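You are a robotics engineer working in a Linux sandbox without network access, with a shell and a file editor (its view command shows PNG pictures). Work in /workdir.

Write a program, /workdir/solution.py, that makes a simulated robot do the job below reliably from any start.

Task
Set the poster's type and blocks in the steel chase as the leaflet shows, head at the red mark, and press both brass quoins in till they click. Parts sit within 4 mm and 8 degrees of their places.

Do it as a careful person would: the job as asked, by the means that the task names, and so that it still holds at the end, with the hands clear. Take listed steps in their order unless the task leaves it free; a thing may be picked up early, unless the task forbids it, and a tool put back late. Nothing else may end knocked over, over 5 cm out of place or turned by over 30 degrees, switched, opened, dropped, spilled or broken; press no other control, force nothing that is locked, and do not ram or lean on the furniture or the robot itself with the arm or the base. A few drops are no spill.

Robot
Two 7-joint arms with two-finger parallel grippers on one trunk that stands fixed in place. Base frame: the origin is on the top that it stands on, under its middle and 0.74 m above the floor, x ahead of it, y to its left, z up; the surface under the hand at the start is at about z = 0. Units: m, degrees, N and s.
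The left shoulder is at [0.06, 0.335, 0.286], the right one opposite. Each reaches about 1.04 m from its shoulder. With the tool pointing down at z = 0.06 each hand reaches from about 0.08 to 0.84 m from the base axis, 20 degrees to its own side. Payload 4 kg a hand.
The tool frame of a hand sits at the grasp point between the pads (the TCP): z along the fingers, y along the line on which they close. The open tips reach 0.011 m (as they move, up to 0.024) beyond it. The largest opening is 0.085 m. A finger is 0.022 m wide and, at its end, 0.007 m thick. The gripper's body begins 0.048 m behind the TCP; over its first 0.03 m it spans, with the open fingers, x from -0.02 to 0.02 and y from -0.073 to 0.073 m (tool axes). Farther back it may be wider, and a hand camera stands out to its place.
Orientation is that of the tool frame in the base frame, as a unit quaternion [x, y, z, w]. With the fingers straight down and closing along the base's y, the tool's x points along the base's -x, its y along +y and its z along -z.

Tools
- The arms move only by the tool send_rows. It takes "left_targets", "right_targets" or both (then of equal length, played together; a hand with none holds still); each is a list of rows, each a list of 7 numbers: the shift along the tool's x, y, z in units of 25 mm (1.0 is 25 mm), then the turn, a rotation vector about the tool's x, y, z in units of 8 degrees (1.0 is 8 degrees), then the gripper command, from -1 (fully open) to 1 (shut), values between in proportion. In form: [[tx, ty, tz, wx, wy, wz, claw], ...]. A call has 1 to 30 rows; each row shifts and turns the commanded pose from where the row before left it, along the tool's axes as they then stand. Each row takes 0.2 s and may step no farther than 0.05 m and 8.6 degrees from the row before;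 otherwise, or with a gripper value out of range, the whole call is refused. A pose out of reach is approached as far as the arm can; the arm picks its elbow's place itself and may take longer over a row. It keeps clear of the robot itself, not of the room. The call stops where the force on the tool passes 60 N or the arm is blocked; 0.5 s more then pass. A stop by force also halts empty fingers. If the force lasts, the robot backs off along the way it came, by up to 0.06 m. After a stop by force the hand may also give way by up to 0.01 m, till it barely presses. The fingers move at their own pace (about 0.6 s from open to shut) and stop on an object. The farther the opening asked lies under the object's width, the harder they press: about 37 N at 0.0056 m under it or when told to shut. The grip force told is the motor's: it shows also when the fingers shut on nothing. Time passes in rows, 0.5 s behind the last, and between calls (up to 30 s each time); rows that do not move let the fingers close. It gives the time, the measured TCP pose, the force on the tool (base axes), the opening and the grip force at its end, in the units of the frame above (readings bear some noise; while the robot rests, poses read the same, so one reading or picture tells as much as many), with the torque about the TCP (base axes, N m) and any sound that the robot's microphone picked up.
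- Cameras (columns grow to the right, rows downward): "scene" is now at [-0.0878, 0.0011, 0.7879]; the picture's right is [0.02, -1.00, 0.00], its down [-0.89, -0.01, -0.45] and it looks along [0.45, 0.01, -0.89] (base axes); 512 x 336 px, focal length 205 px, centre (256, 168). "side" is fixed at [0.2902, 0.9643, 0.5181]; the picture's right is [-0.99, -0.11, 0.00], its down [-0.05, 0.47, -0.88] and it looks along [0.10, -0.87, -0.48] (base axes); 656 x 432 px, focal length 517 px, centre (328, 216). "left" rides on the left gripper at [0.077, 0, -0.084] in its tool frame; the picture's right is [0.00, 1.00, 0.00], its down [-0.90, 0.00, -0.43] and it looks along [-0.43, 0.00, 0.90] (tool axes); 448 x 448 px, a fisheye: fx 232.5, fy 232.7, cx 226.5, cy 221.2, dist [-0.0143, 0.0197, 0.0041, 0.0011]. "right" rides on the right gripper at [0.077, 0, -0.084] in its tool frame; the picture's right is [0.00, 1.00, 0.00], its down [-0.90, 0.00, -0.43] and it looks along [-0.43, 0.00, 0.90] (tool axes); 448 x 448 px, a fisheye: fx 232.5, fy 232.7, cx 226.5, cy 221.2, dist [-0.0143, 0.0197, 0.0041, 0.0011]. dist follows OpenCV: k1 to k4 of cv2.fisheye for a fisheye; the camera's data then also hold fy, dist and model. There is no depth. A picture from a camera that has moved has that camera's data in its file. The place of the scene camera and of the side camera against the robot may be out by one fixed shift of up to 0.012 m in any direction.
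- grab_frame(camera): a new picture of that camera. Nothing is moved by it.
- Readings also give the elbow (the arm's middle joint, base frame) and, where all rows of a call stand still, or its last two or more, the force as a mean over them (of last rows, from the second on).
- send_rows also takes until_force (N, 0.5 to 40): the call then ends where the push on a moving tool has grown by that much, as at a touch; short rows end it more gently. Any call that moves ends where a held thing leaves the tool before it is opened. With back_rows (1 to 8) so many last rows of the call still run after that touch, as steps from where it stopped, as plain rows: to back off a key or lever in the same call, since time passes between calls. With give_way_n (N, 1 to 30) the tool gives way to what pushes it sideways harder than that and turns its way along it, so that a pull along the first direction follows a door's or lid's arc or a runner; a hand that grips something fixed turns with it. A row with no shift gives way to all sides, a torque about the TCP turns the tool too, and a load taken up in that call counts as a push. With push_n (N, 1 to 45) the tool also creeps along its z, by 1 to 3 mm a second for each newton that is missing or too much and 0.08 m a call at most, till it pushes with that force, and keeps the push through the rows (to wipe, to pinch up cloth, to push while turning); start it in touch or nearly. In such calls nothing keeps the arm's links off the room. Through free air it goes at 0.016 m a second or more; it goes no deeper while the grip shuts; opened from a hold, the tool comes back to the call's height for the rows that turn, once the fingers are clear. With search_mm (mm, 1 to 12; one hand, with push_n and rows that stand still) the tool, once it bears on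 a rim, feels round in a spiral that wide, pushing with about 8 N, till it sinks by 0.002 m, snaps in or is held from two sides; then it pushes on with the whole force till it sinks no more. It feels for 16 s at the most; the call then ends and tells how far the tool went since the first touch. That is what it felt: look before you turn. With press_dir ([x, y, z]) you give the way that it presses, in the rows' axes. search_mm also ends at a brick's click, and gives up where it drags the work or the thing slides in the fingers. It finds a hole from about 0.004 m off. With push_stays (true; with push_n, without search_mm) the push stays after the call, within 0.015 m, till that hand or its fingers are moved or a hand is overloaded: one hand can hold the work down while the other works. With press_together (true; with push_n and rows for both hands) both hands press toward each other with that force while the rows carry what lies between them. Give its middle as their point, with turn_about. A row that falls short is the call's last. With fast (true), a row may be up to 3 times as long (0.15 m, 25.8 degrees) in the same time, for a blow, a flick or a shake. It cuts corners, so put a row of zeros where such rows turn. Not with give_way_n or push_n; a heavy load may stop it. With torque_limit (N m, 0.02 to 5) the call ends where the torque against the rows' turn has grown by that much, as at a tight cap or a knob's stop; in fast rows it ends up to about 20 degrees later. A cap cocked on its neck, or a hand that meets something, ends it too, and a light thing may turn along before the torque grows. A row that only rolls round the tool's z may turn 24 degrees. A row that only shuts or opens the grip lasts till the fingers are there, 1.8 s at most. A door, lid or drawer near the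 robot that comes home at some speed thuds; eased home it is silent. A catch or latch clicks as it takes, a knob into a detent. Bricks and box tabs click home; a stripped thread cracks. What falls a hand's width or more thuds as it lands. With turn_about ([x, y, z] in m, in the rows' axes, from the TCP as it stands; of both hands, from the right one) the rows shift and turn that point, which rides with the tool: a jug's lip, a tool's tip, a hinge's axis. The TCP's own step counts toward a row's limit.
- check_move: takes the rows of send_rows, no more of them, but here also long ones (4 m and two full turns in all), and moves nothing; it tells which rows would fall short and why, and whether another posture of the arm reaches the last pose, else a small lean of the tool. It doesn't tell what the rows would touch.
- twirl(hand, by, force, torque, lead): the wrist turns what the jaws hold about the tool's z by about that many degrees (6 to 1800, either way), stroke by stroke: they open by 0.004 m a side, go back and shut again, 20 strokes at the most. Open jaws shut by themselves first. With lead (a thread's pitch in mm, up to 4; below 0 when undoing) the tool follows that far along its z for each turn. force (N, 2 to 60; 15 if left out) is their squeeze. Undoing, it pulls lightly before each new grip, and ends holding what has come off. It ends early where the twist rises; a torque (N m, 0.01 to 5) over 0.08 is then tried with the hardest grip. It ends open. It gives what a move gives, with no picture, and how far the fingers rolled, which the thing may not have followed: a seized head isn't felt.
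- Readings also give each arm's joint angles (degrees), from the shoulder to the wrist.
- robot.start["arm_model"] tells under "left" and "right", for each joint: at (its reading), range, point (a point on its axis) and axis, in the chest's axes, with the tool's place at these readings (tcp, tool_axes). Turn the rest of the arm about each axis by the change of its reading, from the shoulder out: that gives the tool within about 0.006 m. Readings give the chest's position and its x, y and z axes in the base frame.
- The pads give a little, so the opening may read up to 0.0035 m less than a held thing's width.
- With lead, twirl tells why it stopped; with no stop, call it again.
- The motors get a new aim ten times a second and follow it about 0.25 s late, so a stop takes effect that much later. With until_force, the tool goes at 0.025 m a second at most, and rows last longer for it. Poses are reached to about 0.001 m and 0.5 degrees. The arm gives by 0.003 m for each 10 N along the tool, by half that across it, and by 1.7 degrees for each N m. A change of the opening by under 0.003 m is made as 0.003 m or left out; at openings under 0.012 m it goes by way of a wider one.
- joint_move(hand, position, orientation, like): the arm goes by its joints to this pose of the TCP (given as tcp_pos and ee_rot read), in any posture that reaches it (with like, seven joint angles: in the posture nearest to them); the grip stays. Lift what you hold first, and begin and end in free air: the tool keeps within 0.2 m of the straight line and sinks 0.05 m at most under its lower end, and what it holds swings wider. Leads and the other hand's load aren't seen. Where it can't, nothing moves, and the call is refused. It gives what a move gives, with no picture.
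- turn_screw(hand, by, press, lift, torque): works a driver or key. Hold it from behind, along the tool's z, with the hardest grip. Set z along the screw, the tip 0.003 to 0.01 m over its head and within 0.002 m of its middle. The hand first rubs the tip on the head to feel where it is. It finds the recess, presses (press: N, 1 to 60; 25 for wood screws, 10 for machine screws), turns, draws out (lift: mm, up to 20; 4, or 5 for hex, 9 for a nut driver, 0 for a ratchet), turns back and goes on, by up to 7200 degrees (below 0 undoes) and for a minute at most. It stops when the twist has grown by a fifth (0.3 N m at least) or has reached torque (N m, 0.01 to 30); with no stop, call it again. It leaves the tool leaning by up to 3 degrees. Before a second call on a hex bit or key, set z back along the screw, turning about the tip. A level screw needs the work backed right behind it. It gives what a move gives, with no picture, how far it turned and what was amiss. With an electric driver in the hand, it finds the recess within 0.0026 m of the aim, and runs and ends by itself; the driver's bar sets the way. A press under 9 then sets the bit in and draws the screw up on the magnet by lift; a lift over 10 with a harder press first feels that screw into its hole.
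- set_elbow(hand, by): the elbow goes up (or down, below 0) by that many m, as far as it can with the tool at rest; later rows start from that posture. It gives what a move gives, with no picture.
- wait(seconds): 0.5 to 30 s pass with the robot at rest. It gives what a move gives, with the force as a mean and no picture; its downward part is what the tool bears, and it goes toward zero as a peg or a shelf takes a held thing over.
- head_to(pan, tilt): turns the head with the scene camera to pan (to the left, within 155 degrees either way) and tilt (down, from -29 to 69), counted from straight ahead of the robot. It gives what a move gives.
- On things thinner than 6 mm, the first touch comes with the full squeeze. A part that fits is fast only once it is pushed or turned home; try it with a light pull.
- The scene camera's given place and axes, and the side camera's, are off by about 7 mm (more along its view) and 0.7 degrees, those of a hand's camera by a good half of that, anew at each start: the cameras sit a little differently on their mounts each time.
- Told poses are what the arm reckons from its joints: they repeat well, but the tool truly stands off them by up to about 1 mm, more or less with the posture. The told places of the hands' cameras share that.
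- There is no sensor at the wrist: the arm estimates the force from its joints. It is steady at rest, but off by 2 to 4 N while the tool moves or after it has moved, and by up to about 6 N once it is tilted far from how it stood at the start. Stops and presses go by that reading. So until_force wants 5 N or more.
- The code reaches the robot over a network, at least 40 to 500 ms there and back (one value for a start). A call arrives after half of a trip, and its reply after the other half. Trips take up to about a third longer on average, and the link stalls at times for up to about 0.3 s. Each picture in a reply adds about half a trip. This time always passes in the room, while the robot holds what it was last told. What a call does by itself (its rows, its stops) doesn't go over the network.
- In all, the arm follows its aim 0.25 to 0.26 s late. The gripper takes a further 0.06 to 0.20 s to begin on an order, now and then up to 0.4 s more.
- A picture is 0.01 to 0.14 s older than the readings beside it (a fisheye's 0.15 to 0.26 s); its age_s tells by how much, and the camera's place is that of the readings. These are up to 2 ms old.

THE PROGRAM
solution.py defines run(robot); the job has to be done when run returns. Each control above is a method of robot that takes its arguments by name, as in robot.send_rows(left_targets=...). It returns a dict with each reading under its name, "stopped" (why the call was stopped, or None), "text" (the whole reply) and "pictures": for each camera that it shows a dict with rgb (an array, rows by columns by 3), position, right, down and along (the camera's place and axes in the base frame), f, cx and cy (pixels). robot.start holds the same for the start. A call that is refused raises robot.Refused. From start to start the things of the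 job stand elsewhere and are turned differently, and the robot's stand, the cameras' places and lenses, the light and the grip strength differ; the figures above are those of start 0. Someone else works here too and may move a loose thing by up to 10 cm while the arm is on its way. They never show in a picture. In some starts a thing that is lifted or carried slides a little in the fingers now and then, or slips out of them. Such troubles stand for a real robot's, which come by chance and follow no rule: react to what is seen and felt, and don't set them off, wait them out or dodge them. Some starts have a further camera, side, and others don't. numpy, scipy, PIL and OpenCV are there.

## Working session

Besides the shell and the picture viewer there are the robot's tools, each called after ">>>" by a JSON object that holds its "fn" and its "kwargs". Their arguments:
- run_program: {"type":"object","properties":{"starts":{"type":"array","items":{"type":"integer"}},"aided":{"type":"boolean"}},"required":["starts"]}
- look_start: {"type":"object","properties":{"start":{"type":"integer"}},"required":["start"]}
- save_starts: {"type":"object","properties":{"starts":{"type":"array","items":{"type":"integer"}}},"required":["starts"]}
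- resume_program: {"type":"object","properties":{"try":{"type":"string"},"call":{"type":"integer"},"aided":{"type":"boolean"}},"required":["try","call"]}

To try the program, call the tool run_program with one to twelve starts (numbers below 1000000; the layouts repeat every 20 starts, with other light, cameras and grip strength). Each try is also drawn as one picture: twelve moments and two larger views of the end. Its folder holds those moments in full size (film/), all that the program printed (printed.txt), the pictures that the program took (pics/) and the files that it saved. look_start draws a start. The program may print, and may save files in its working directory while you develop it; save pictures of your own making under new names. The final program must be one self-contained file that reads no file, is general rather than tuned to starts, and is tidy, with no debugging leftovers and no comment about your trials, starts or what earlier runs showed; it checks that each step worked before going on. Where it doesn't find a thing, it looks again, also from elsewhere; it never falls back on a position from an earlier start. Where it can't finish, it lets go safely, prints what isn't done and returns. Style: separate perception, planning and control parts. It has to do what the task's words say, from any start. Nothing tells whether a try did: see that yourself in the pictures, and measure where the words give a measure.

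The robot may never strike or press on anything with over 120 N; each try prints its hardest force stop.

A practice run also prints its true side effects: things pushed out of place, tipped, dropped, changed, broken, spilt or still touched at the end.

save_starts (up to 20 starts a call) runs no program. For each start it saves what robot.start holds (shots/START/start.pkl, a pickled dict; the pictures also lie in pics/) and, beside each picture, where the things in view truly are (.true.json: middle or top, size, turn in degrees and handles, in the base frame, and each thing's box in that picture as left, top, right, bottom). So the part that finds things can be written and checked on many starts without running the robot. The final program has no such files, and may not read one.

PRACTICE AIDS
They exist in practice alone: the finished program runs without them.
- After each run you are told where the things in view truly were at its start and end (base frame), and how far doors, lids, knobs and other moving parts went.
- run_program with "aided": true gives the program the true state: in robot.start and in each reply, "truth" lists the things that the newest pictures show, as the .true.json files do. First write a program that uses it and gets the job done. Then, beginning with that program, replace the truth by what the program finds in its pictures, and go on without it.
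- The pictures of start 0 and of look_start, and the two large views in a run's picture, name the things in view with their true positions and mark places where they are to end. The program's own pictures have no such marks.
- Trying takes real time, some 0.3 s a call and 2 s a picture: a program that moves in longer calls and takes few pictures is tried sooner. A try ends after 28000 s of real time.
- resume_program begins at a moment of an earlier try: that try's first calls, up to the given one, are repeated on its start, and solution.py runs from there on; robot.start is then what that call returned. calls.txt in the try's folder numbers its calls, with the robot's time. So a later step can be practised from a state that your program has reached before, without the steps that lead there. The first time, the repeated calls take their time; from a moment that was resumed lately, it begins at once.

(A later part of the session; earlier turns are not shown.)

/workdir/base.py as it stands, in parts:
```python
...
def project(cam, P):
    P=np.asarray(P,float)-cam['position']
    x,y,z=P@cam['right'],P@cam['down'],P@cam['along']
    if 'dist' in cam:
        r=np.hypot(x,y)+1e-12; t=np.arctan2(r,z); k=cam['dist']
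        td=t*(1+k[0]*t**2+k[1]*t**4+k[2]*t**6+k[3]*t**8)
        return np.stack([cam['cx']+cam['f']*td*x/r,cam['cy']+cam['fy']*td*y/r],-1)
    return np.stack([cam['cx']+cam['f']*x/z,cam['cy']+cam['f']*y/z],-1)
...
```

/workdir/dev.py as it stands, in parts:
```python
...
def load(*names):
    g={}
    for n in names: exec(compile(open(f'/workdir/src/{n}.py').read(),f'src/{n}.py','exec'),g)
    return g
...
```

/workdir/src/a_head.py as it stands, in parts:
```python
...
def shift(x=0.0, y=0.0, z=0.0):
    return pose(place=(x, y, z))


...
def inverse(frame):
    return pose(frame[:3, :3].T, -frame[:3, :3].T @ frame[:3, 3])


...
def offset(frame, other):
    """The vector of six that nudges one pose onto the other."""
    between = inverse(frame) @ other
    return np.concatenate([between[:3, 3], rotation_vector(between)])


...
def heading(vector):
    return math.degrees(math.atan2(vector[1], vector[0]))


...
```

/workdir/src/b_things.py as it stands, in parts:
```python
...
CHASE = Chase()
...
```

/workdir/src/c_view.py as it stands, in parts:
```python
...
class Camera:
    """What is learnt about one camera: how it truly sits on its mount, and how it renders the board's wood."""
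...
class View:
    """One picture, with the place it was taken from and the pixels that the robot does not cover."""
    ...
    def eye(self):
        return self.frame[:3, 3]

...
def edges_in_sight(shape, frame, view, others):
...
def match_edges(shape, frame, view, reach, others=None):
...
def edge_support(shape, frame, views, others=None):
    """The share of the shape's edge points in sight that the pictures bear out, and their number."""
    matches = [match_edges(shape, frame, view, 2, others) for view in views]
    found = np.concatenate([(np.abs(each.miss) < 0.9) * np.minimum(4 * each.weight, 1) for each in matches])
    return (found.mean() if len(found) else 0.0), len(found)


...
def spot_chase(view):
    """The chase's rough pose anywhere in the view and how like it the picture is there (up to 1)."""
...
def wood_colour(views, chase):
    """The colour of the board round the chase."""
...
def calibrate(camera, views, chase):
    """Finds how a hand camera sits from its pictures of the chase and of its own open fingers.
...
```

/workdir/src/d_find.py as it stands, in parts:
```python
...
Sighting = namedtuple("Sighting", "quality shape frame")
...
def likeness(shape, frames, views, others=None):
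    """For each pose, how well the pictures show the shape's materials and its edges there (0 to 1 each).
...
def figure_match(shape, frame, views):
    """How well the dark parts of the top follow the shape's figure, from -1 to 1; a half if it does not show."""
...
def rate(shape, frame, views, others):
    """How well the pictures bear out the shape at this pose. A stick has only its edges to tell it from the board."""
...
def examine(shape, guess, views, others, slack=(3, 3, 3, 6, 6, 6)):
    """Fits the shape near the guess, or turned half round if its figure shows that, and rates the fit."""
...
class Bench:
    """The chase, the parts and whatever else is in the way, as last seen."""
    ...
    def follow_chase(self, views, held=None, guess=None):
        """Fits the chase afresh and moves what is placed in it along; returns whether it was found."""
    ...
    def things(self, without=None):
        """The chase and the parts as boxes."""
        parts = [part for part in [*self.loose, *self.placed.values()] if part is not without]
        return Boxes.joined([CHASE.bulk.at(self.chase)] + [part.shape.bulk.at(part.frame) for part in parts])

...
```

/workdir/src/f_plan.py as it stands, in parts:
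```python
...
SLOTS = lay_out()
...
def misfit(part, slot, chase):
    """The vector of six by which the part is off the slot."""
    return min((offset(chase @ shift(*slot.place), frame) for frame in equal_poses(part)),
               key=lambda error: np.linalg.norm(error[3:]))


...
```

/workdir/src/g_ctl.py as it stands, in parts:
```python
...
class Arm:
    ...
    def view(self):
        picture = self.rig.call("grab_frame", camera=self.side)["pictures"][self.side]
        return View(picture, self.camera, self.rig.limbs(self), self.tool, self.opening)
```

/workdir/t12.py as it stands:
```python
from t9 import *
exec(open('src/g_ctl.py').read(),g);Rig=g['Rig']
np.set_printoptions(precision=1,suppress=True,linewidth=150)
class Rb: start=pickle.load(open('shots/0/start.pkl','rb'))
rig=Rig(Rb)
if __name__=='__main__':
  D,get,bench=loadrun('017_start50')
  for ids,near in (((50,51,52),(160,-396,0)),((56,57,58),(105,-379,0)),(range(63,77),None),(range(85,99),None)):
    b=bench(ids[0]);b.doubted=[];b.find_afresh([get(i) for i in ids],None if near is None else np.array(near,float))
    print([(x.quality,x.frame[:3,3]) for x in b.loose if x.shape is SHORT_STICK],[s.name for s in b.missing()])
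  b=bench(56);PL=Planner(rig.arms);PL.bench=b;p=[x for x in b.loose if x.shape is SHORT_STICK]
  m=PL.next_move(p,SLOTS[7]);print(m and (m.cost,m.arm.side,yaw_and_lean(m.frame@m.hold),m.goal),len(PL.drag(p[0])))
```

```bash
cd /workdir && cat keep/213/010_right.json; echo; cat src/g_ctl.py; cat t9.py | head -30; grep -n "class OpenPads" -A28 src/b_things.py; python3 -c "
from PIL import Image;import numpy as np
ims=[np.array(Image.open('keep/213/%s.png'%n).convert('RGB')) for n in ('010_right','014_right','017_right','021_right','025_right','000_left')]
Image.fromarray(np.vstack([np.hstack(ims[:3]),np.hstack(ims[3:])])).save('/tmp/v.png')"
```

```text
{"position": [0.3506, 0.029, 0.2494], "right": [-0.7064, -0.7078, -0.0025], "down": [-0.6397, 0.6368, 0.4304], "along": [-0.3031, 0.3056, -0.9026], "f": 232.5, "cx": 226.5, "cy": 221.2, "fy": 232.7, "dist": [-0.0143, 0.0197, 0.0041, 0.0011], "model": "fisheye", "age_s": 0.2}
# ======================================================================================
# Control
# ======================================================================================


class Setback(Exception):
    """A step did not work out; the job goes on from what is then seen."""


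class NoWay(Setback):
    """A move was not begun."""


class Rig:
    """The robot with its two arms, and its latest readings."""

    def __init__(self, robot):
        self.robot, self.reading = robot, robot.start
        chest = pose(np.array(robot.start["chest axes"]).T, 1000 * np.array(robot.start["chest position"]))
        self.arms = [Arm(self, side, Reach(robot.start["arm_model"][side], chest)) for side in ("left", "right")]
        self.head, self.clicked = Camera(), False

    def call(self, control, **arguments):
        try:
            reply = getattr(self.robot, control)(**arguments)
        except self.robot.Refused as refusal:
            raise Setback(f"{control} was refused: {refusal}") from refusal
        if "left_tcp_pos" in reply:
            self.reading = reply
        self.clicked |= any(sound in str(reply.get("heard")) for sound in ("snap", "click"))
        return reply

    def limbs(self, looking=None):
        """The robot's links as rods (start, end, radius), without the hand that looks."""
        rods = [((0, 0, 25), (0, 0, 300), 55)]
        for arm in self.arms:
            shoulder, wrist = arm.reach.shoulder, arm.reach.wrist(arm.tool)
            rods += [(shoulder * (1, 1, 0) + 25 * Z, shoulder, 47), (shoulder, arm.elbow, 62), (arm.elbow, wrist, 56)]
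            if arm is not looking:
                rods.append((wrist, arm.tool[:3, 3], 85))
        return rods

    def head_view(self):
        return View(self.call("grab_frame", camera="scene")["pictures"]["scene"], self.head, self.limbs())


class Arm:
    """One arm with its gripper and camera. Its `aim` is the commanded pose, from which rows go on."""

    def __init__(self, rig, side, reach):
        self.rig, self.side, self.reach = rig, side, reach
        outward = np.sign(reach.shoulder[1])
        self.camera, self.rest = Camera(), tool_pose(reach.shoulder + (270, 190 * outward, 55), -60 * outward)
        self.aim, self.asked_opening, self.parked, self.balked = self.tool, WIDE_OPEN, False, 0

    def read(self, name):
        return np.array(self.rig.reading[f"{self.side}_{name}"], float)

    @property
    def tool(self):
        return pose(Rotation.from_quat(self.read("ee_rot")).as_matrix(), 1000 * self.read("tcp_pos"))

    @property
    def elbow(self):
        return 1000 * self.read("elbow")

    @property
    def sag(self):
        return self.reach.elbow(self.tool) - self.elbow

    @property
    def twisted(self):
        """Whether the shoulder has wound round, the elbow has swung down, the wrist has flipped or no way will do."""
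        joints = self.read("joint angles")
        wound = abs(wrapped(joints[0] - self.reach.posture(self.tool)[0])) + abs(joints[2])
        return wound > 135 or np.linalg.norm(self.sag) > 350 or joints[5] < 0 or self.balked > 11

    @property
    def opening(self):
        return 1000 * float(self.read("grip_width"))

    @property
    def roll(self):
        return self.reach.roll_sign * self.read("joint angles")[6]

    @property
    def holding(self):
        return self.asked_opening == 0 and self.opening > 4

    def rows(self, poses):
        claw = float(np.clip(1 - 2 * self.asked_opening / WIDE_OPEN, -1, 1))
        steps = [offset(a, b) / (25, 25, 25, 8, 8, 8) for a, b in zip([self.aim] + poses, poses)]
        return {f"{self.side}_targets": [step.tolist() + [claw] for step in steps]}

    def can_follow(self, poses):
        chosen = np.unique(np.linspace(0, len(poses) - 1, 30).round().astype(int))
        verdict = self.rig.call("check_move", **self.rows([poses[i] for i in chosen]))["text"]
        self.balked = self.balked + 1 if "fall short" in verdict else 0
        return not self.balked

    def follow(self, poses, **options):
        """Moves through the poses; returns why it stopped early, or None."""
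        for chosen in np.array_split(np.array(poses), math.ceil(len(poses) / 28)):
            rows = self.rows(straight(self.aim, chosen[0], 48, 8.4) + list(chosen[1:]))
            reply = self.rig.call("send_rows", **rows, **options)
            distance, angle = apart(self.tool, chosen[-1])
            if reply["stopped"] or distance > 6 or angle > 4:
                self.aim = self.tool
                return reply["stopped"] or "the arm fell short"
            self.aim = nudged(chosen[-1], 0.3 * offset(chosen[-1], self.tool))
        return None

    def must_follow(self, poses):
        stopped = self.follow(poses)
        if stopped:
            raise Setback(stopped)

    def move_to(self, end, step=ROW_LENGTH):
        self.must_follow(straight(self.aim, end, step))

    def creep(self, corners):
        """Moves slowly from pose to pose until something resists; returns why it stopped, or None."""
        poses = [each for a, b in zip([self.aim] + corners, corners) for each in straight(a, b, 4, 1.5) + [b]]
        return self.follow(poses, until_force=10)

    def press(self, force, way=()):
        """Pushes straight down, on the spot or all along a way, and eases off again."""
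        for push, poses in ((force, [self.aim] * 6 + list(way)), (1, [self.aim] * 6)):
            self.rig.call("send_rows", **self.rows(poses), push_n=push, press_dir=(-self.aim[2, :3]).tolist())
        self.aim = self.tool

    def grip(self, opening):
        self.asked_opening = opening
        self.follow([self.aim])

    def raise_elbow(self):
        if np.linalg.norm(self.sag) > 140 and self.tool[2, 3] > 55 and self.read("joint angles")[5] > 30:
            self.rig.call("set_elbow", hand=self.side, by=self.sag[2] / 1000)

    def untwist(self):
        """Lifts the hand and goes to its resting place by the joints, into the usual posture."""
        self.balked = 0
        self.follow(straight(self.aim, shift(z=self.rest[2, 3] - self.aim[2, 3]) @ self.aim))
        self.rig.call("joint_move", hand=self.side, position=(self.rest[:3, 3] / 1000).tolist(),
                      orientation=Rotation.from_matrix(self.rest[:3, :3]).as_quat().tolist(),
                      like=[float(angle) for angle in self.reach.posture(self.rest)])
        self.aim = self.tool

    def view(self):
        picture = self.rig.call("grab_frame", camera=self.side)["pictures"][self.side]
        return View(picture, self.camera, self.rig.limbs(self), self.tool, self.opening)


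from dev import *
g=load('a_head','b_things','c_view','d_find','e_arm','f_plan');globals().update(g)
NAMES={x.name:x for x in sum(LEAFLET,[])}
def loadrun(run):
    d=glob.glob(f'/workdir/runs/{run}*')[0]
    D=pickle.load(open(d+'/views.pkl','rb'));B=pickle.load(open(d+'/bench.pkl','rb'))
    def get(i):
        d=D[i];c=Camera();c.__dict__.update(d['camera']);return View(d['picture'],c,d['limbs'],d['tool'],d['opening'])
    def bench(i):
        s=D[i]['state'];b=Bench.__new__(Bench)
        b.chase=s['chase'];b.loose=[Sighting(q,NAMES[n],f) for q,n,f in s['loose']];b.placed={SLOTS[k]:Sighting(q,NAMES[n],f) for k,q,n,f in s['placed']}
        b.plan=Plan.__new__(Plan);b.plan.grid=table_grid(2,BOARD_TOP);b.plan.weight=np.zeros(b.plan.grid.shape[:2])
        b.board,b.board_half,b.fixtures=B['board'],B['board_half'],Boxes(*B['fixtures'])
        b.doubted=[]
        if len(b.fixtures.frames)==6: b.fixtures=Boxes.joined([b.fixtures.only([0,4,5]),ROBOT_POSTS])
        e=np.unpackbits(B['explained']).reshape(-1,800)>0;b.explained=np.vstack([np.ones((400-len(e),800),bool),e]);b.add([])
        return b
    return D,get,bench
if __name__=='__main__':
    np.set_printoptions(precision=2,suppress=True,linewidth=150)
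    for run,i in (('013_start41',54),('013_start42',68),('013_start48',54),('013_start48',59)):
        D,get,bench=loadrun(run);b=bench(i);p=b.placed[SLOTS[7]]
        r=b.recheck(p,[get(i-1),get(i)]);print(run,i,r and (r.quality,misfit(r,SLOTS[7],b.chase)))
    D,get,bench=loadrun('013_start42')
    for i in (103,111,117,121,125):
        b=bench(i);p=[x for x in b.loose if x.shape is L][0];v=get(i)
        r=b.recheck(p,[v]);print(i,r and r.quality,p.frame[:3,3],p.frame[2,:3],edge_support(L,p.frame,[v],b.things()),likeness(L,p.frame[None],[v]).T)
152:class OpenPads:
153-    """The outline of the two open finger pads in the tool's frame, as the hand's camera sees it."""
154-
155-    @staticmethod
156-    def edges():
157-        samples = []
158-        for side in (-1, 1):
159-            inside, outside = 42.66 * side, 49.07 * side
160-            samples += edge((-10.9, inside, -20), (-10.9, inside, 6), 1, X, X, dark=X)
161-            samples += edge((-6, inside, 11.05), (6, inside, 11.05), 1, X, X, dark=-Z)
162-            samples += edge((11, inside + side, 7.6), (11, outside - side, 7.6), 0.5, X, X, dark=-Z)
163-            samples += edge((11, outside, 0), (11, outside, 6), 1, X, X, dark=-side * Y)
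164-        return bundled(samples)
165-
166-    @staticmethod
167-    def hides(points, _eye):
168-        return np.zeros(len(points), bool)
169-
170-
171-def wood_type(name, width, *figure, reversible=False):
172-    return Shape(name, (width, 40, 20), BROWN, BROWN, figure, relief=3.0, reversible=reversible)
173-
174-
175-CHASE = Chase()
176-T = wood_type("letter T", 33.6, [(-3.75, -17), (3.75, -17), (3.75, 10), (14.6, 10), (14.6, 17), (-14.6, 17),
177-                                 (-14.6, 10), (-3.75, 10)])
178-N = wood_type("letter N", 38.9, half_turned([(-17.3, -17), (-9.7, -17), (9.8, 5.9), (9.8, -17), (17.3, -17)]),
179-              reversible=True)
180-I = wood_type("letter I", 18.8, half_turned([(-7.2, -17), (7.2, -17), (7.2, -10.7), (3.75, -10.7), (3.75, 10.7),
```

View /tmp/v.png

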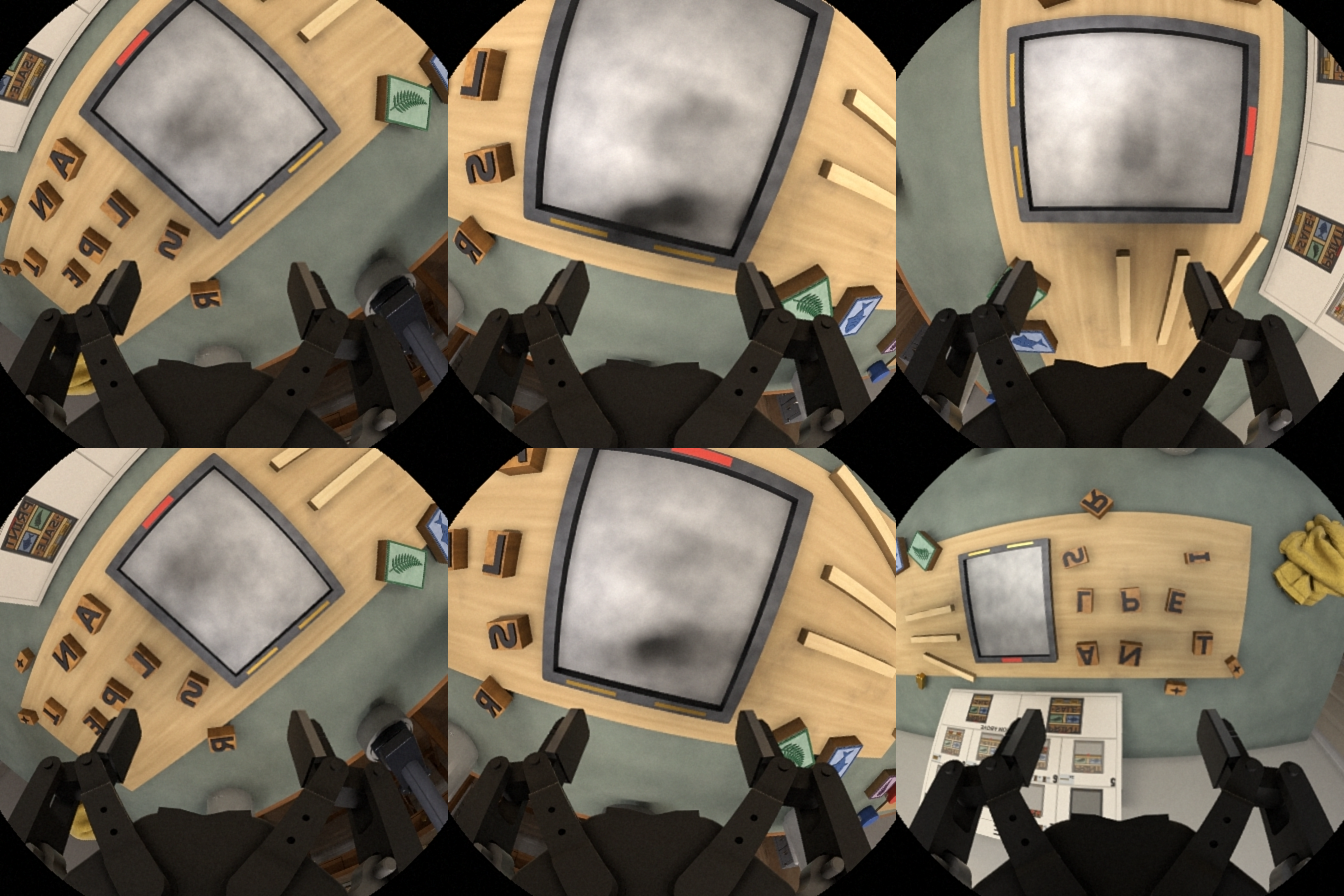

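```bash
cd /workdir && cat dev.py; cat > t42.py <<'E'
from t12 import *
import json
from PIL import Image
S0=Rb.start
def cam_in_tool(side):
    a=[x for x in rig.arms if x.side==side][0]
    v=View(S0['pictures'][side],Camera(),[],a.tool)
    return inverse(a.tool)@v.told
CIT={s:cam_in_tool(s) for s in ('left','right')}
def pic(path,camera,opening=85.):
    d=json.load(open(path+'.json'));d['rgb']=np.array(Image.open(path+'.png').convert('RGB'))
    side=path.split('_')[-1]
    if side not in CIT: return View(d,camera,[])
    v=View(d,camera,[]);return View(d,camera,[],v.told@inverse(CIT[side]),opening)
def draw(view,items,scale=2):
    im=cv2.resize(view.image.astype(np.uint8),None,fx=scale,fy=scale,interpolation=cv2.INTER_CUBIC)
    for shape,frame in items:
        for p in view.project(edges_in_sight(shape,frame,view,None)[0]): cv2.circle(im,tuple(((p+.5)*scale-.5).round().astype(int).tolist()),1,(0,255,0),-1)
    return im
if __name__=='__main__':
    np.set_printoptions(precision=2)
    c,m=spot_chase(pic('keep/213/001_scene',Camera()));print(c[:3,3],heading(c[:3,0]),m)
    for names in (('010','014','017'),('021','025','029'),('033','036','040')):
        cam=Camera();vs=[pic(f'keep/213/{n}_right',cam) for n in names]
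        s,m=spot_chase(vs[0]);print(s[:3,3],heading(s[:3,0]),m)
        ch=calibrate(cam,vs,s);print(ch[:3,3],heading(ch[:3,0]),offset(np.eye(4),cam.error),[edge_support(CHASE,ch,[v]) for v in vs],edge_support(OpenPads,vs[0].tool,[vs[0]]))
        if names[0]=='010': Image.fromarray(np.hstack([draw(v,[(CHASE,ch),(OpenPads,v.tool)]) for v in vs[:2]])).save('/tmp/v.png')
E
python3 t42.py
```

```text
import pickle,glob,time,sys
def load(*names):
    g={}
    for n in names: exec(compile(open(f'/workdir/src/{n}.py').read(),f'src/{n}.py','exec'),g)
    return g
def scene(g,s):
    c=pickle.load(open('/workdir/cal.pkl','rb'))[s]
    d=pickle.load(open('/workdir/'+c['file'],'rb'))
    cams={n:g['Camera']() for n in c['cams']}
    for n,(e,w) in c['cams'].items(): cams[n].error,cams[n].wood=e,w
    return [g['View'](p,cams[n],l,t,o) for p,n,l,t,o,_ in d],c['chase'],c['truth']
STARTS=[20,21,23,24,25,26,27,30,35,36,38,39]
def truth_parts(g,truth):
    import numpy as np
    out=[]
    for t in truth:
        n=t['name']
        sh=g[n[-1].upper()] if 'letter' in n else {'long':g['LONG_STICK'],'short':g['SHORT_STICK'],'fern':g['FERN'],'fish':g['FISH'],'star':g['STAR'],'brass':g['QUOIN']}.get(n.split()[0])
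        if sh is None: continue
        out.append((sh,g['shift'](*1000*np.array(t['centre']))@g['turn'](t['yaw']*g['Z'])@g['shift'](0,0,-sh.relief/2),t['tilt']))
    return out
[352.   28.   10.5] -90.00000000000001 0.921769917011261
[372.   36.   10.5] -90.00000000000001 0.8286876678466797
[377.09  32.2   11.22] -89.53604176079396 [  4.76  -4.02 -13.02  -0.24   0.2   -0.71] [(np.float32(0.7700132), 813), (np.float32(0.5257309), 582), (np.float32(0.532315), 850)] (np.float32(0.9574468), 47)
[372.   40.   10.5] -90.00000000000001 0.9090628623962402
[376.39  31.56  10.74] -89.40490717503913 [  3.61  -4.09 -13.59  -0.31   0.64  -0.77] [(np.float32(0.7686847), 850), (np.float32(0.6731678), 754), (np.float32(0.5010016), 850)] (np.float32(1.0), 47)
[372.   40.   10.5] -90.00000000000001 0.9201993942260742
[375.92  31.52  10.48] -89.66129759701849 [  4.38  -4.22 -13.52  -0.32   0.41  -0.53] [(np.float32(0.76471794), 850), (np.float32(0.66058576), 826), (np.float32(0.45930743), 850)] (np.float32(1.0), 47)
```

View /tmp/v.png

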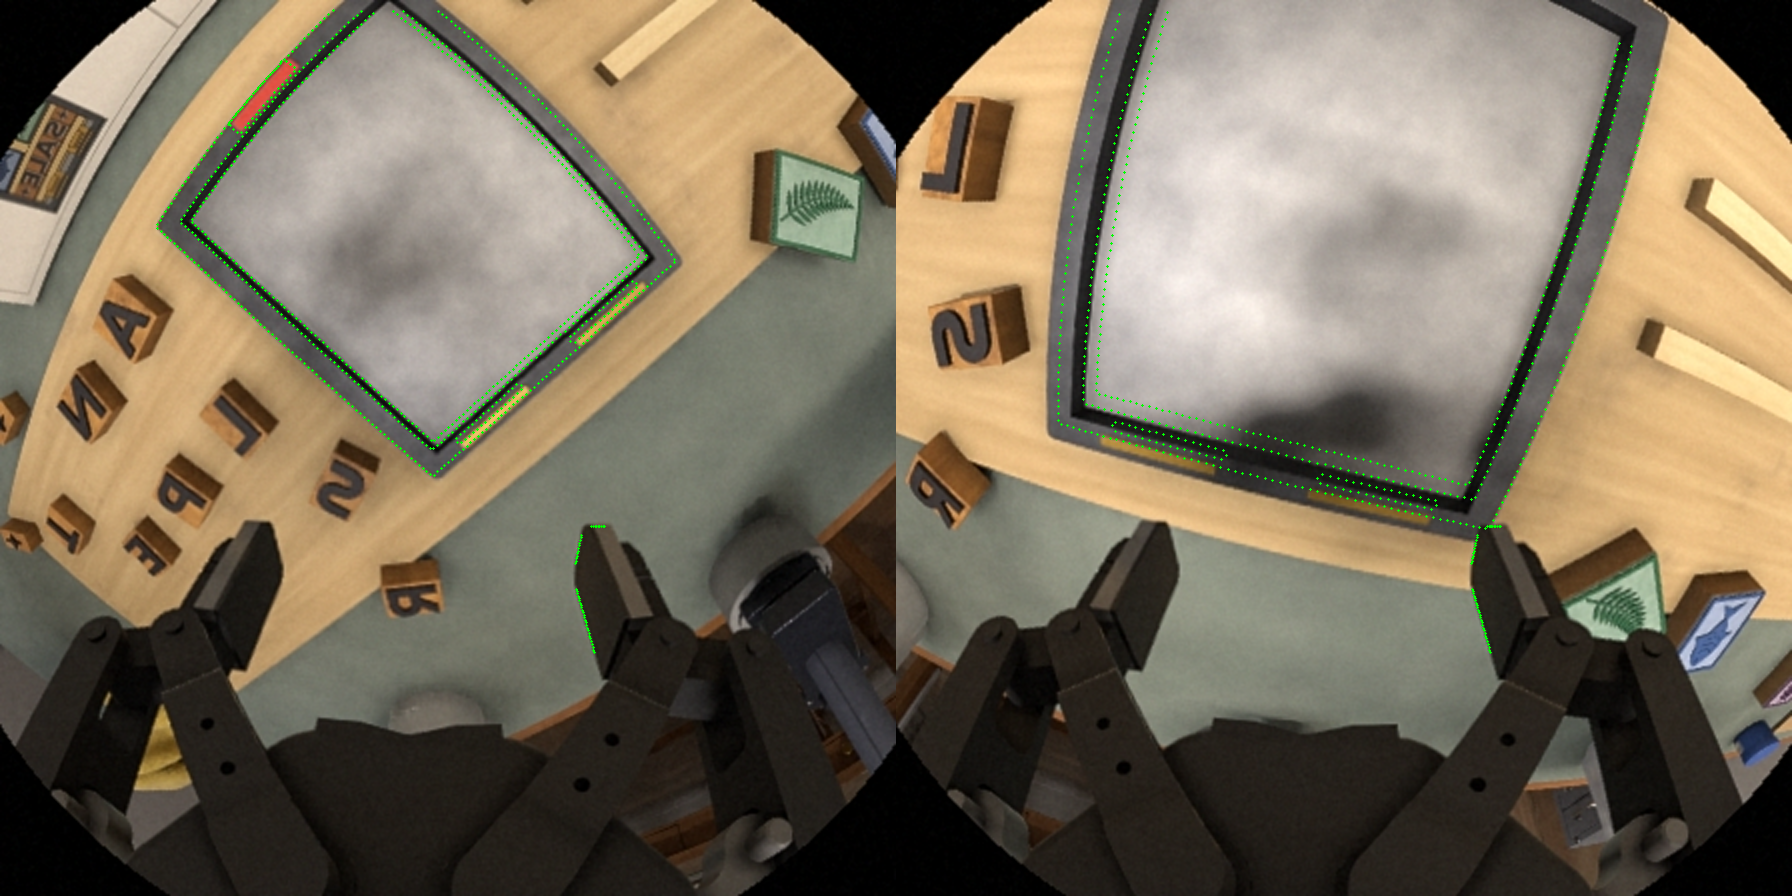

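```bash
cd /workdir && cat > t43.py <<'E'
from t42 import *
np.set_printoptions(precision=2)
cam=Camera();vs=[pic(f'keep/213/{n}_right',cam) for n in ('010','014','017')]
first=vs[0];blend=View.__new__(View);blend.__dict__.update(first.__dict__,image=sum(v.image for v in vs)/3,open=np.ones_like(first.open))
def pm(p):
    cam.error=shift(*p);m=match_edges(OpenPads,first.tool,blend,4);return (m.weight*np.exp(-(m.miss/3)**2)).mean()
sw=np.arange(-13.5,13.6,1.5);t=time.time()
r=sorted(((pm(p),p) for p in itertools.product(sw,sw,np.arange(-24,24.1,3))),reverse=True)
print(time.time()-t)
for x in r[:12]:print(round(x[0],2),np.array(x[1]))
print([(round(a,2),np.array(p)) for a,p in r if max(abs(p[0]),abs(p[1]))<=6 and abs(p[2])<=15][:3])
c=pickle.load(open('cal.pkl','rb'))
for s in c: print(s,[offset(np.eye(4),e) for n,(e,w) in c[s]['cams'].items() if n!='scene'])
E
python3 t43.py; ls runs/*/views.pkl | wc -l; ls shots | wc -l; ls shots/0 shots/0/pics; grep -h -i "error\|camera" runs/0[12]*/log.txt | head -5
```

```text
12.62118411064148
0.96 [ 7.5 -1.5 -6. ]
0.88 [ 7.5 -3.  -6. ]
0.83 [ 7.5 -1.5 -9. ]
0.78 [ 7.5 -1.5 -3. ]
0.76 [ 7.5 -3.  -9. ]
0.75 [ 7.5 -3.  -3. ]
0.72 [ 7.5  0.  -6. ]
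0.72 [  6.  -3. -12.]
0.71 [ 7.5  0.  -9. ]
0.68 [ 9. -3. -9.]
0.67 [ 7.5 -4.5 -3. ]
0.66 [  6.  -3. -15.]
[(np.float64(0.72), array([  6.,  -3., -12.])), (np.float64(0.66), array([  6.,  -3., -15.])), (np.float64(0.66), array([  6. ,  -4.5, -12. ]))]
20 [array([-0.71, -0.26,  5.76,  0.66,  0.41, -0.18]), array([ 1.4 ,  2.69,  2.89, -0.29,  0.45, -0.24])]
21 [array([ 1.58, -5.58,  0.99,  0.28, -0.29,  0.4 ]), array([-2.09, -6.09,  0.49, -0.06,  0.01,  0.36])]
23 [array([ 0.65, -3.  ,  5.59,  0.15, -0.52,  0.04]), array([-1.23, -1.41, -6.67,  0.05,  0.26,  0.29])]
24 [array([-1.34, -2.23, -5.27, -0.14,  0.22,  0.23]), array([ 0.14, -1.28,  1.47, -0.15,  0.12,  0.11])]
25 [array([ 3.04,  2.58, -5.07,  0.27, -0.35,  0.16]), array([ 2.62, -4.67,  7.29, -0.31,  0.17,  0.15])]
26 [array([-0.39, -2.58,  0.66, -0.13,  0.25, -0.22]), array([-1.15,  0.18, -8.51,  0.24, -0.16, -0.34])]
27 [array([ 0.94, -2.65,  0.12,  0.09,  0.3 , -0.49]), array([-1.72, -2.42,  9.35,  0.22,  0.2 ,  0.17])]
30 [array([ 2.91,  0.47, -6.99, -0.37, -0.15, -0.13]), array([ 0.5 ,  5.07,  3.86,  0.34,  0.14, -0.15])]
35 [array([ 1.66, -5.58, -2.75,  0.11, -0.58,  0.13]), array([ 0.68, -2.62, -0.31, -0.19, -0.1 , -0.05])]
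36 [array([ 0.75, -0.83,  2.98,  0.01, -0.23,  0.2 ]), array([-2.92, -4.09,  1.3 , -0.12,  0.16,  0.23])]
38 [array([-3.28,  0.29,  4.53,  0.21,  0.18,  0.27]), array([-1.19, -3.19, -2.75, -0.3 , -0.16, -0.14])]
39 [array([ 2.56,  0.44, -2.2 ,  0.03,  0.2 ,  0.17]), array([ 1.28,  0.34, -8.4 , -0.02, -0.14,  0.22])]
3
20
shots/0:
pics
start.pkl

shots/0/pics:
000_left.json
000_left.png
000_left.true.json
000_right.json
000_right.png
000_right.true.json
000_scene.json
000_scene.png
000_scene.true.json
000_side.json
000_side.png
000_side.true.json
```

```bash
cd /workdir && python3 -c "
from PIL import Image;import numpy as np
ims=[np.array(Image.open('keep/210/%s.png'%n).convert('RGB').crop((0,0,448,330)).resize((896,660),Image.LANCZOS)) for n in ('626_right','629_right','632_right','615_right')]
Image.fromarray(np.vstack([np.hstack(ims[:2]),np.hstack(ims[2:])])).save('/tmp/v.png')"; ls keep/210/*.png | tail -32 | xargs -n1 basename | tr '\n' ' '; grep -n "def misfit" -A42 src/f_plan.py
```

```text
437_left.png 440_left.png 449_left.png 452_left.png 455_left.png 462_right.png 467_right.png 479_right.png 483_right.png 486_right.png 491_right.png 503_right.png 506_right.png 509_right.png 515_right.png 527_right.png 530_right.png 538_left.png 543_left.png 555_left.png 558_left.png 564_right.png 572_right.png 579_right.png 584_right.png 596_right.png 603_right.png 610_right.png 615_right.png 626_right.png 629_right.png 632_right.png 35:def misfit(part, slot, chase):
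36-    """The vector of six by which the part is off the slot."""
37-    return min((offset(chase @ shift(*slot.place), frame) for frame in equal_poses(part)),
38-               key=lambda error: np.linalg.norm(error[3:]))
39-
40-
41-def lies_near(error):
42-    """Whether a part with this misfit lies flat in the chase, a push or two from its slot."""
43-    return (np.abs(error - (4, -40, 0, 0, 0, 0)) < (7, 43, 3, 5, 5, 12)).all()
44-
45-
46-def is_home(error, pushed):
47-    """Whether the part sits tight, or well within its tolerance where further pushes have not helped."""
48-    return (np.abs(error[[0, 1, 5]]) < np.array([2.2, 1.2, 2]) + min(0.6 * max(pushed - 1, 0), 1.8)).all()
49-
50-
51-def within_tolerance(error):
52-    return np.linalg.norm(error[:2]) < 4 and abs(error[2]) < 4 and np.linalg.norm(error[3:]) < 8
53-
54-
55-def levelled(shape, frame):
56-    """The pose without any slope that is too slight to tell from none."""
57-    up = frame[2, :3] * (np.abs(frame[2, :3]) * np.maximum(shape.half, 12) > 1.0)
58-    return frame @ turn(swing(unit(up), frame[2, :3]))
59-
60-
61-def near_foot(slot, short=-12):
62-    """Whether a finger behind the part, that far short of its slot, would stand over the chase's rim."""
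63-    return slot.place[1] + short - slot.shape.half[1] < 22 - CHASE.inner[1]
64-
65-
66-def farthest_back(slot):
67-    """How far short of its slot a part may be set down."""
68-    return 0 if slot.shape.is_quoin else min(slot.place[1] - slot.shape.half[1] + CHASE.inner[1] - 3, 26)
69-
70-
71-# ---- Choosing grips and ways ----
72-
73-# `hold` is the tool's pose in the frame of the part, which lies at `frame`; `goal` is where the part
74-# is put down to be taken afresh, or None if it goes into the chase.
75-Move = namedtuple("Move", "cost arm part frame hold width opening goal")
76-HOVER, CARRY_HEIGHT, SIDE_ROOM, LET_GO = 45.0, 50.0, 3.0, 5.0
77-CHANCY = 400.0  # The cost of a pose that may or may not be clear of clutter.
```

View /tmp/v.png

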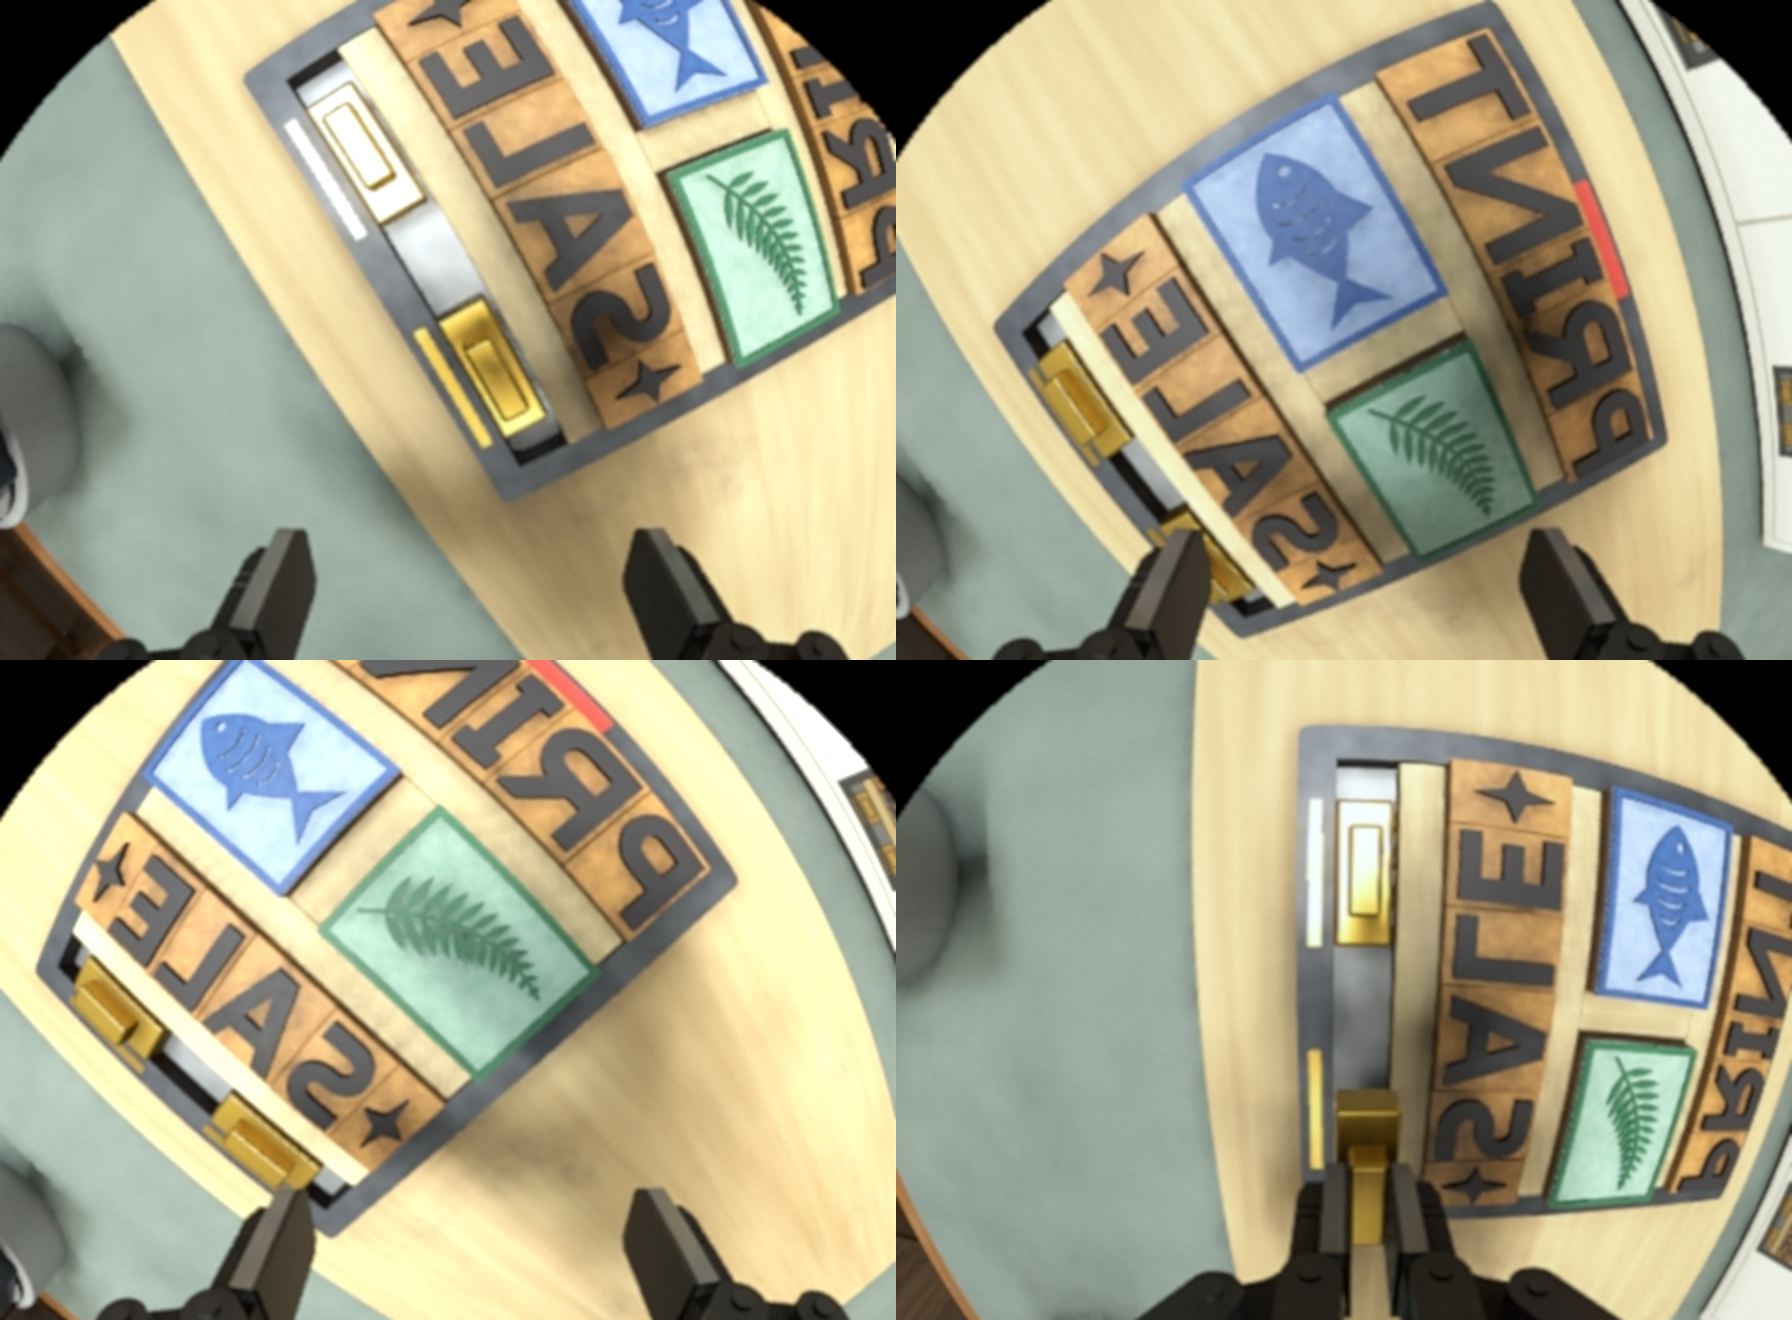

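```bash
cd /workdir && ls keep/210/*.png | head -26 | xargs -n1 basename | tr '\n' ' '; cat > t44.py <<'E'
from t42 import *
np.set_printoptions(precision=2)
def learn(d,side):
    names=sorted(x[:-4] for x in glob.glob(f'{d}/*_{side}.png') if '/000_' not in x)
    names.sort(key=lambda n:int(n.split('/')[-1].split('_')[0]))
    cam=Camera();vs=[pic(n,cam) for n in names[:3]]
    s,m=spot_chase(vs[0]);t=time.time();ch=calibrate(cam,vs,s);cam.wood=wood_colour(vs,ch)
    print(d,side,ch[:3,3],offset(np.eye(4),cam.error),np.array([edge_support(CHASE,ch,[v])[0] for v in vs]),cam.wood.round(),round(time.time()-t,1),flush=True)
    return cam,ch,names
if __name__=='__main__':
  cam,ch,names=learn('keep/210','right')
  vs=[pic(n,cam) for n in names[-3:]]
  b=Bench.__new__(Bench);b.chase=ch;b.loose=[];b.placed={s:Sighting(1,s.shape,ch@shift(*s.place)) for s in SLOTS}
  print(b.follow_chase(vs))
  for s,p in b.placed.items():
    o=b.things(p);x=examine(s.shape,p.frame,vs,o,(2,2,1,1,1,3))
    print(s.shape.name,round(x.quality,2),misfit(x,s,b.chase),np.array(edge_support(s.shape,x.frame,vs,o)),likeness(s.shape,x.frame[None],vs,o).T,s.shape.figure and round(figure_match(s.shape,x.frame,vs),2),np.array([rate(s.shape,x.frame,[v],o).quality for v in vs]))
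E
python3 t44.py
```

```text
000_left.png 000_right.png 000_scene.png 000_side.png 001_scene.png 011_right.png 014_right.png 018_right.png 022_right.png 025_right.png 029_right.png 032_right.png 036_right.png 039_right.png 046_left.png 049_left.png 054_left.png 058_left.png 065_left.png 068_left.png 072_left.png 076_left.png 080_left.png 086_left.png 092_left.png 105_left.png keep/210 right [320.41 -70.7   10.37] [-6.13 -1.67  1.37  0.31  0.46 -0.29] [0.99 1.   0.99] [273. 234. 167.] 3.0
True
letter T 0.79 [ 0.42  0.23 -0.61 -0.03  0.06 -0.03] [  0.98 125.  ] [[0.65 0.68]] 0.97 [0.   0.79 0.  ]
letter N 0.77 [ 0.34 -0.17  0.24 -0.31  0.   -0.32] [  0.93 325.  ] [[0.64 0.63]] 0.94 [0.   0.79 0.7 ]
letter I 0.8 [ 0.29 -0.32  0.08 -0.85  0.09 -0.87] [  0.9 274. ] [[0.71 0.45]] 0.82 [0.45 0.8  0.77]
letter R 0.81 [-0.35 -0.49  0.59 -0.72 -0.07  0.21] [  0.9 447. ] [[0.74 0.69]] 0.85 [0.92 0.77 0.8 ]
letter P 0.83 [-0.04 -0.25  0.26 -0.44  0.78  0.28] [  0.94 346.  ] [[0.73 0.76]] 0.91 [0.85 0.86 0.81]
long stick 0.92 [ 0.49  0.67 -0.83 -0.06  0.02  0.18] [ 0.99 82.  ] [[0.86 0.86]] () [0.99 0.66 0.57]
fish block 0.9 [-0.09  0.06 -1.05  1.16  0.75 -0.08] [  0.92 430.  ] [[0.88 0.91]] 0.91 [0.76 0.98 0.87]
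short stick 0.85 [ 0.14 -0.56 -0.11  0.26 -0.   -0.16] [ 0.93 86.  ] [[0.84 0.81]] () [0.56 0.46 0.97]
fern block 0.8 [ 0.54 -0.23 -2.98 -1.04  2.03  0.07] [  0.71 556.  ] [[0.95 0.79]] 0.73 [0.7  0.79 0.9 ]
long stick 0.93 [ 0.26  0.1  -0.35  0.38 -0.02  0.07] [  0.95 324.  ] [[0.96 0.67]] () [0.96 0.89 0.95]
star ornament 0.5 [ 0.31  0.   -0.24  0.39 -0.31  0.17] [  0.9 259. ] [[0.3  0.56]] 0.75 [0.38 0.51 0.46]
letter E 0.69 [ 0.09 -0.38 -0.1  -0.11  0.32  0.24] [  0.95 450.  ] [[0.5 0.7]] 0.92 [0.7  0.68 0.68]
letter L 0.64 [ 0.45 -0.36 -0.15 -0.21 -0.35 -0.38] [  0.95 301.  ] [[0.43 0.69]] 0.98 [0.64 0.73 0.55]
letter A 0.71 [ 0.6   0.1  -0.33  0.46  0.26 -0.26] [  0.92 497.  ] [[0.55 0.75]] 0.84 [0.73 0.79 0.59]
letter S 0.77 [ 0.83 -0.1  -0.2   0.21  0.35 -0.23] [  0.86 513.  ] [[0.7 0.7]] 0.8 [0.76 0.79 0.71]
star ornament 0.79 [ 1.22  0.23 -0.49  0.59  0.53  0.27] [  0.92 366.  ] [[0.73 0.58]] 0.73 [0.83 0.69 0.82]
long stick 0.97 [ 1.29 -0.65 -0.78  0.04  0.17  0.19] [  1. 335.] [[0.93 0.63]] () [0.95 0.99 0.99]
quoin 0.75 [ 0.27 -0.36 -0.55 -1.06 -1.16  0.27] [  0.68 426.  ] [[0.83 0.75]] () [0.8  0.72 0.74]
quoin 0.84 [ 0.04 -0.04  0.55  2.29  0.52  0.32] [  0.76 304.  ] [[0.92 0.72]] () [0.87 0.73 0.86]
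```

>>> {"fn": "save_starts", "kwargs": {"starts": [300,301,302,303,304,305,306,307,308,309,310,311,312,313,314,315,316,317,318,319]}}

```text
shots/300: start.pkl, pics/000_scene.true.json, pics/000_right.true.json, pics/000_left.true.json, pics/000_side.true.json
shots/301: start.pkl, pics/000_scene.true.json, pics/000_right.true.json, pics/000_left.true.json, pics/000_side.true.json
shots/302: start.pkl, pics/000_scene.true.json, pics/000_right.true.json, pics/000_left.true.json, pics/000_side.true.json
shots/303: start.pkl, pics/000_scene.true.json, pics/000_right.true.json, pics/000_left.true.json, pics/000_side.true.json
shots/304: start.pkl, pics/000_scene.true.json, pics/000_right.true.json, pics/000_left.true.json, pics/000_side.true.json
shots/305: start.pkl, pics/000_scene.true.json, pics/000_right.true.json, pics/000_left.true.json, pics/000_side.true.json
shots/306: start.pkl, pics/000_scene.true.json, pics/000_right.true.json, pics/000_left.true.json, pics/000_side.true.json
shots/307: start.pkl, pics/000_scene.true.json, pics/000_right.true.json, pics/000_left.true.json, pics/000_side.true.json
shots/308: start.pkl, pics/000_scene.true.json, pics/000_right.true.json, pics/000_left.true.json, pics/000_side.true.json
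shots/309: start.pkl, pics/000_scene.true.json, pics/000_right.true.json, pics/000_left.true.json, pics/000_side.true.json
shots/310: start.pkl, pics/000_scene.true.json, pics/000_right.true.json, pics/000_left.true.json, pics/000_side.true.json
shots/311: start.pkl, pics/000_scene.true.json, pics/000_right.true.json, pics/000_left.true.json, pics/000_side.true.json
shots/312: start.pkl, pics/000_scene.true.json, pics/000_right.true.json, pics/000_left.true.json, pics/000_side.true.json
shots/313: start.pkl, pics/000_scene.true.json, pics/000_right.true.json, pics/000_left.true.json, pics/000_side.true.json
shots/314: start.pkl, pics/000_scene.true.json, pics/000_right.true.json, pics/000_left.true.json, pics/000_side.true.json
shots/315: start.pkl, pics/000_scene.true.json, pics/000_right.true.json, pics/000_left.true.json, pics/000_side.true.json
shots/316: start.pkl, pics/000_scene.true.json, pics/000_right.true.json, pics/000_left.true.json, pics/000_side.true.json
shots/317: start.pkl, pics/000_scene.true.json, pics/000_right.true.json, pics/000_left.true.json, pics/000_side.true.json
shots/318: start.pkl, pics/000_scene.true.json, pics/000_right.true.json, pics/000_left.true.json, pics/000_side.true.json
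shots/319: start.pkl, pics/000_scene.true.json, pics/000_right.true.json, pics/000_left.true.json, pics/000_side.true.json
```

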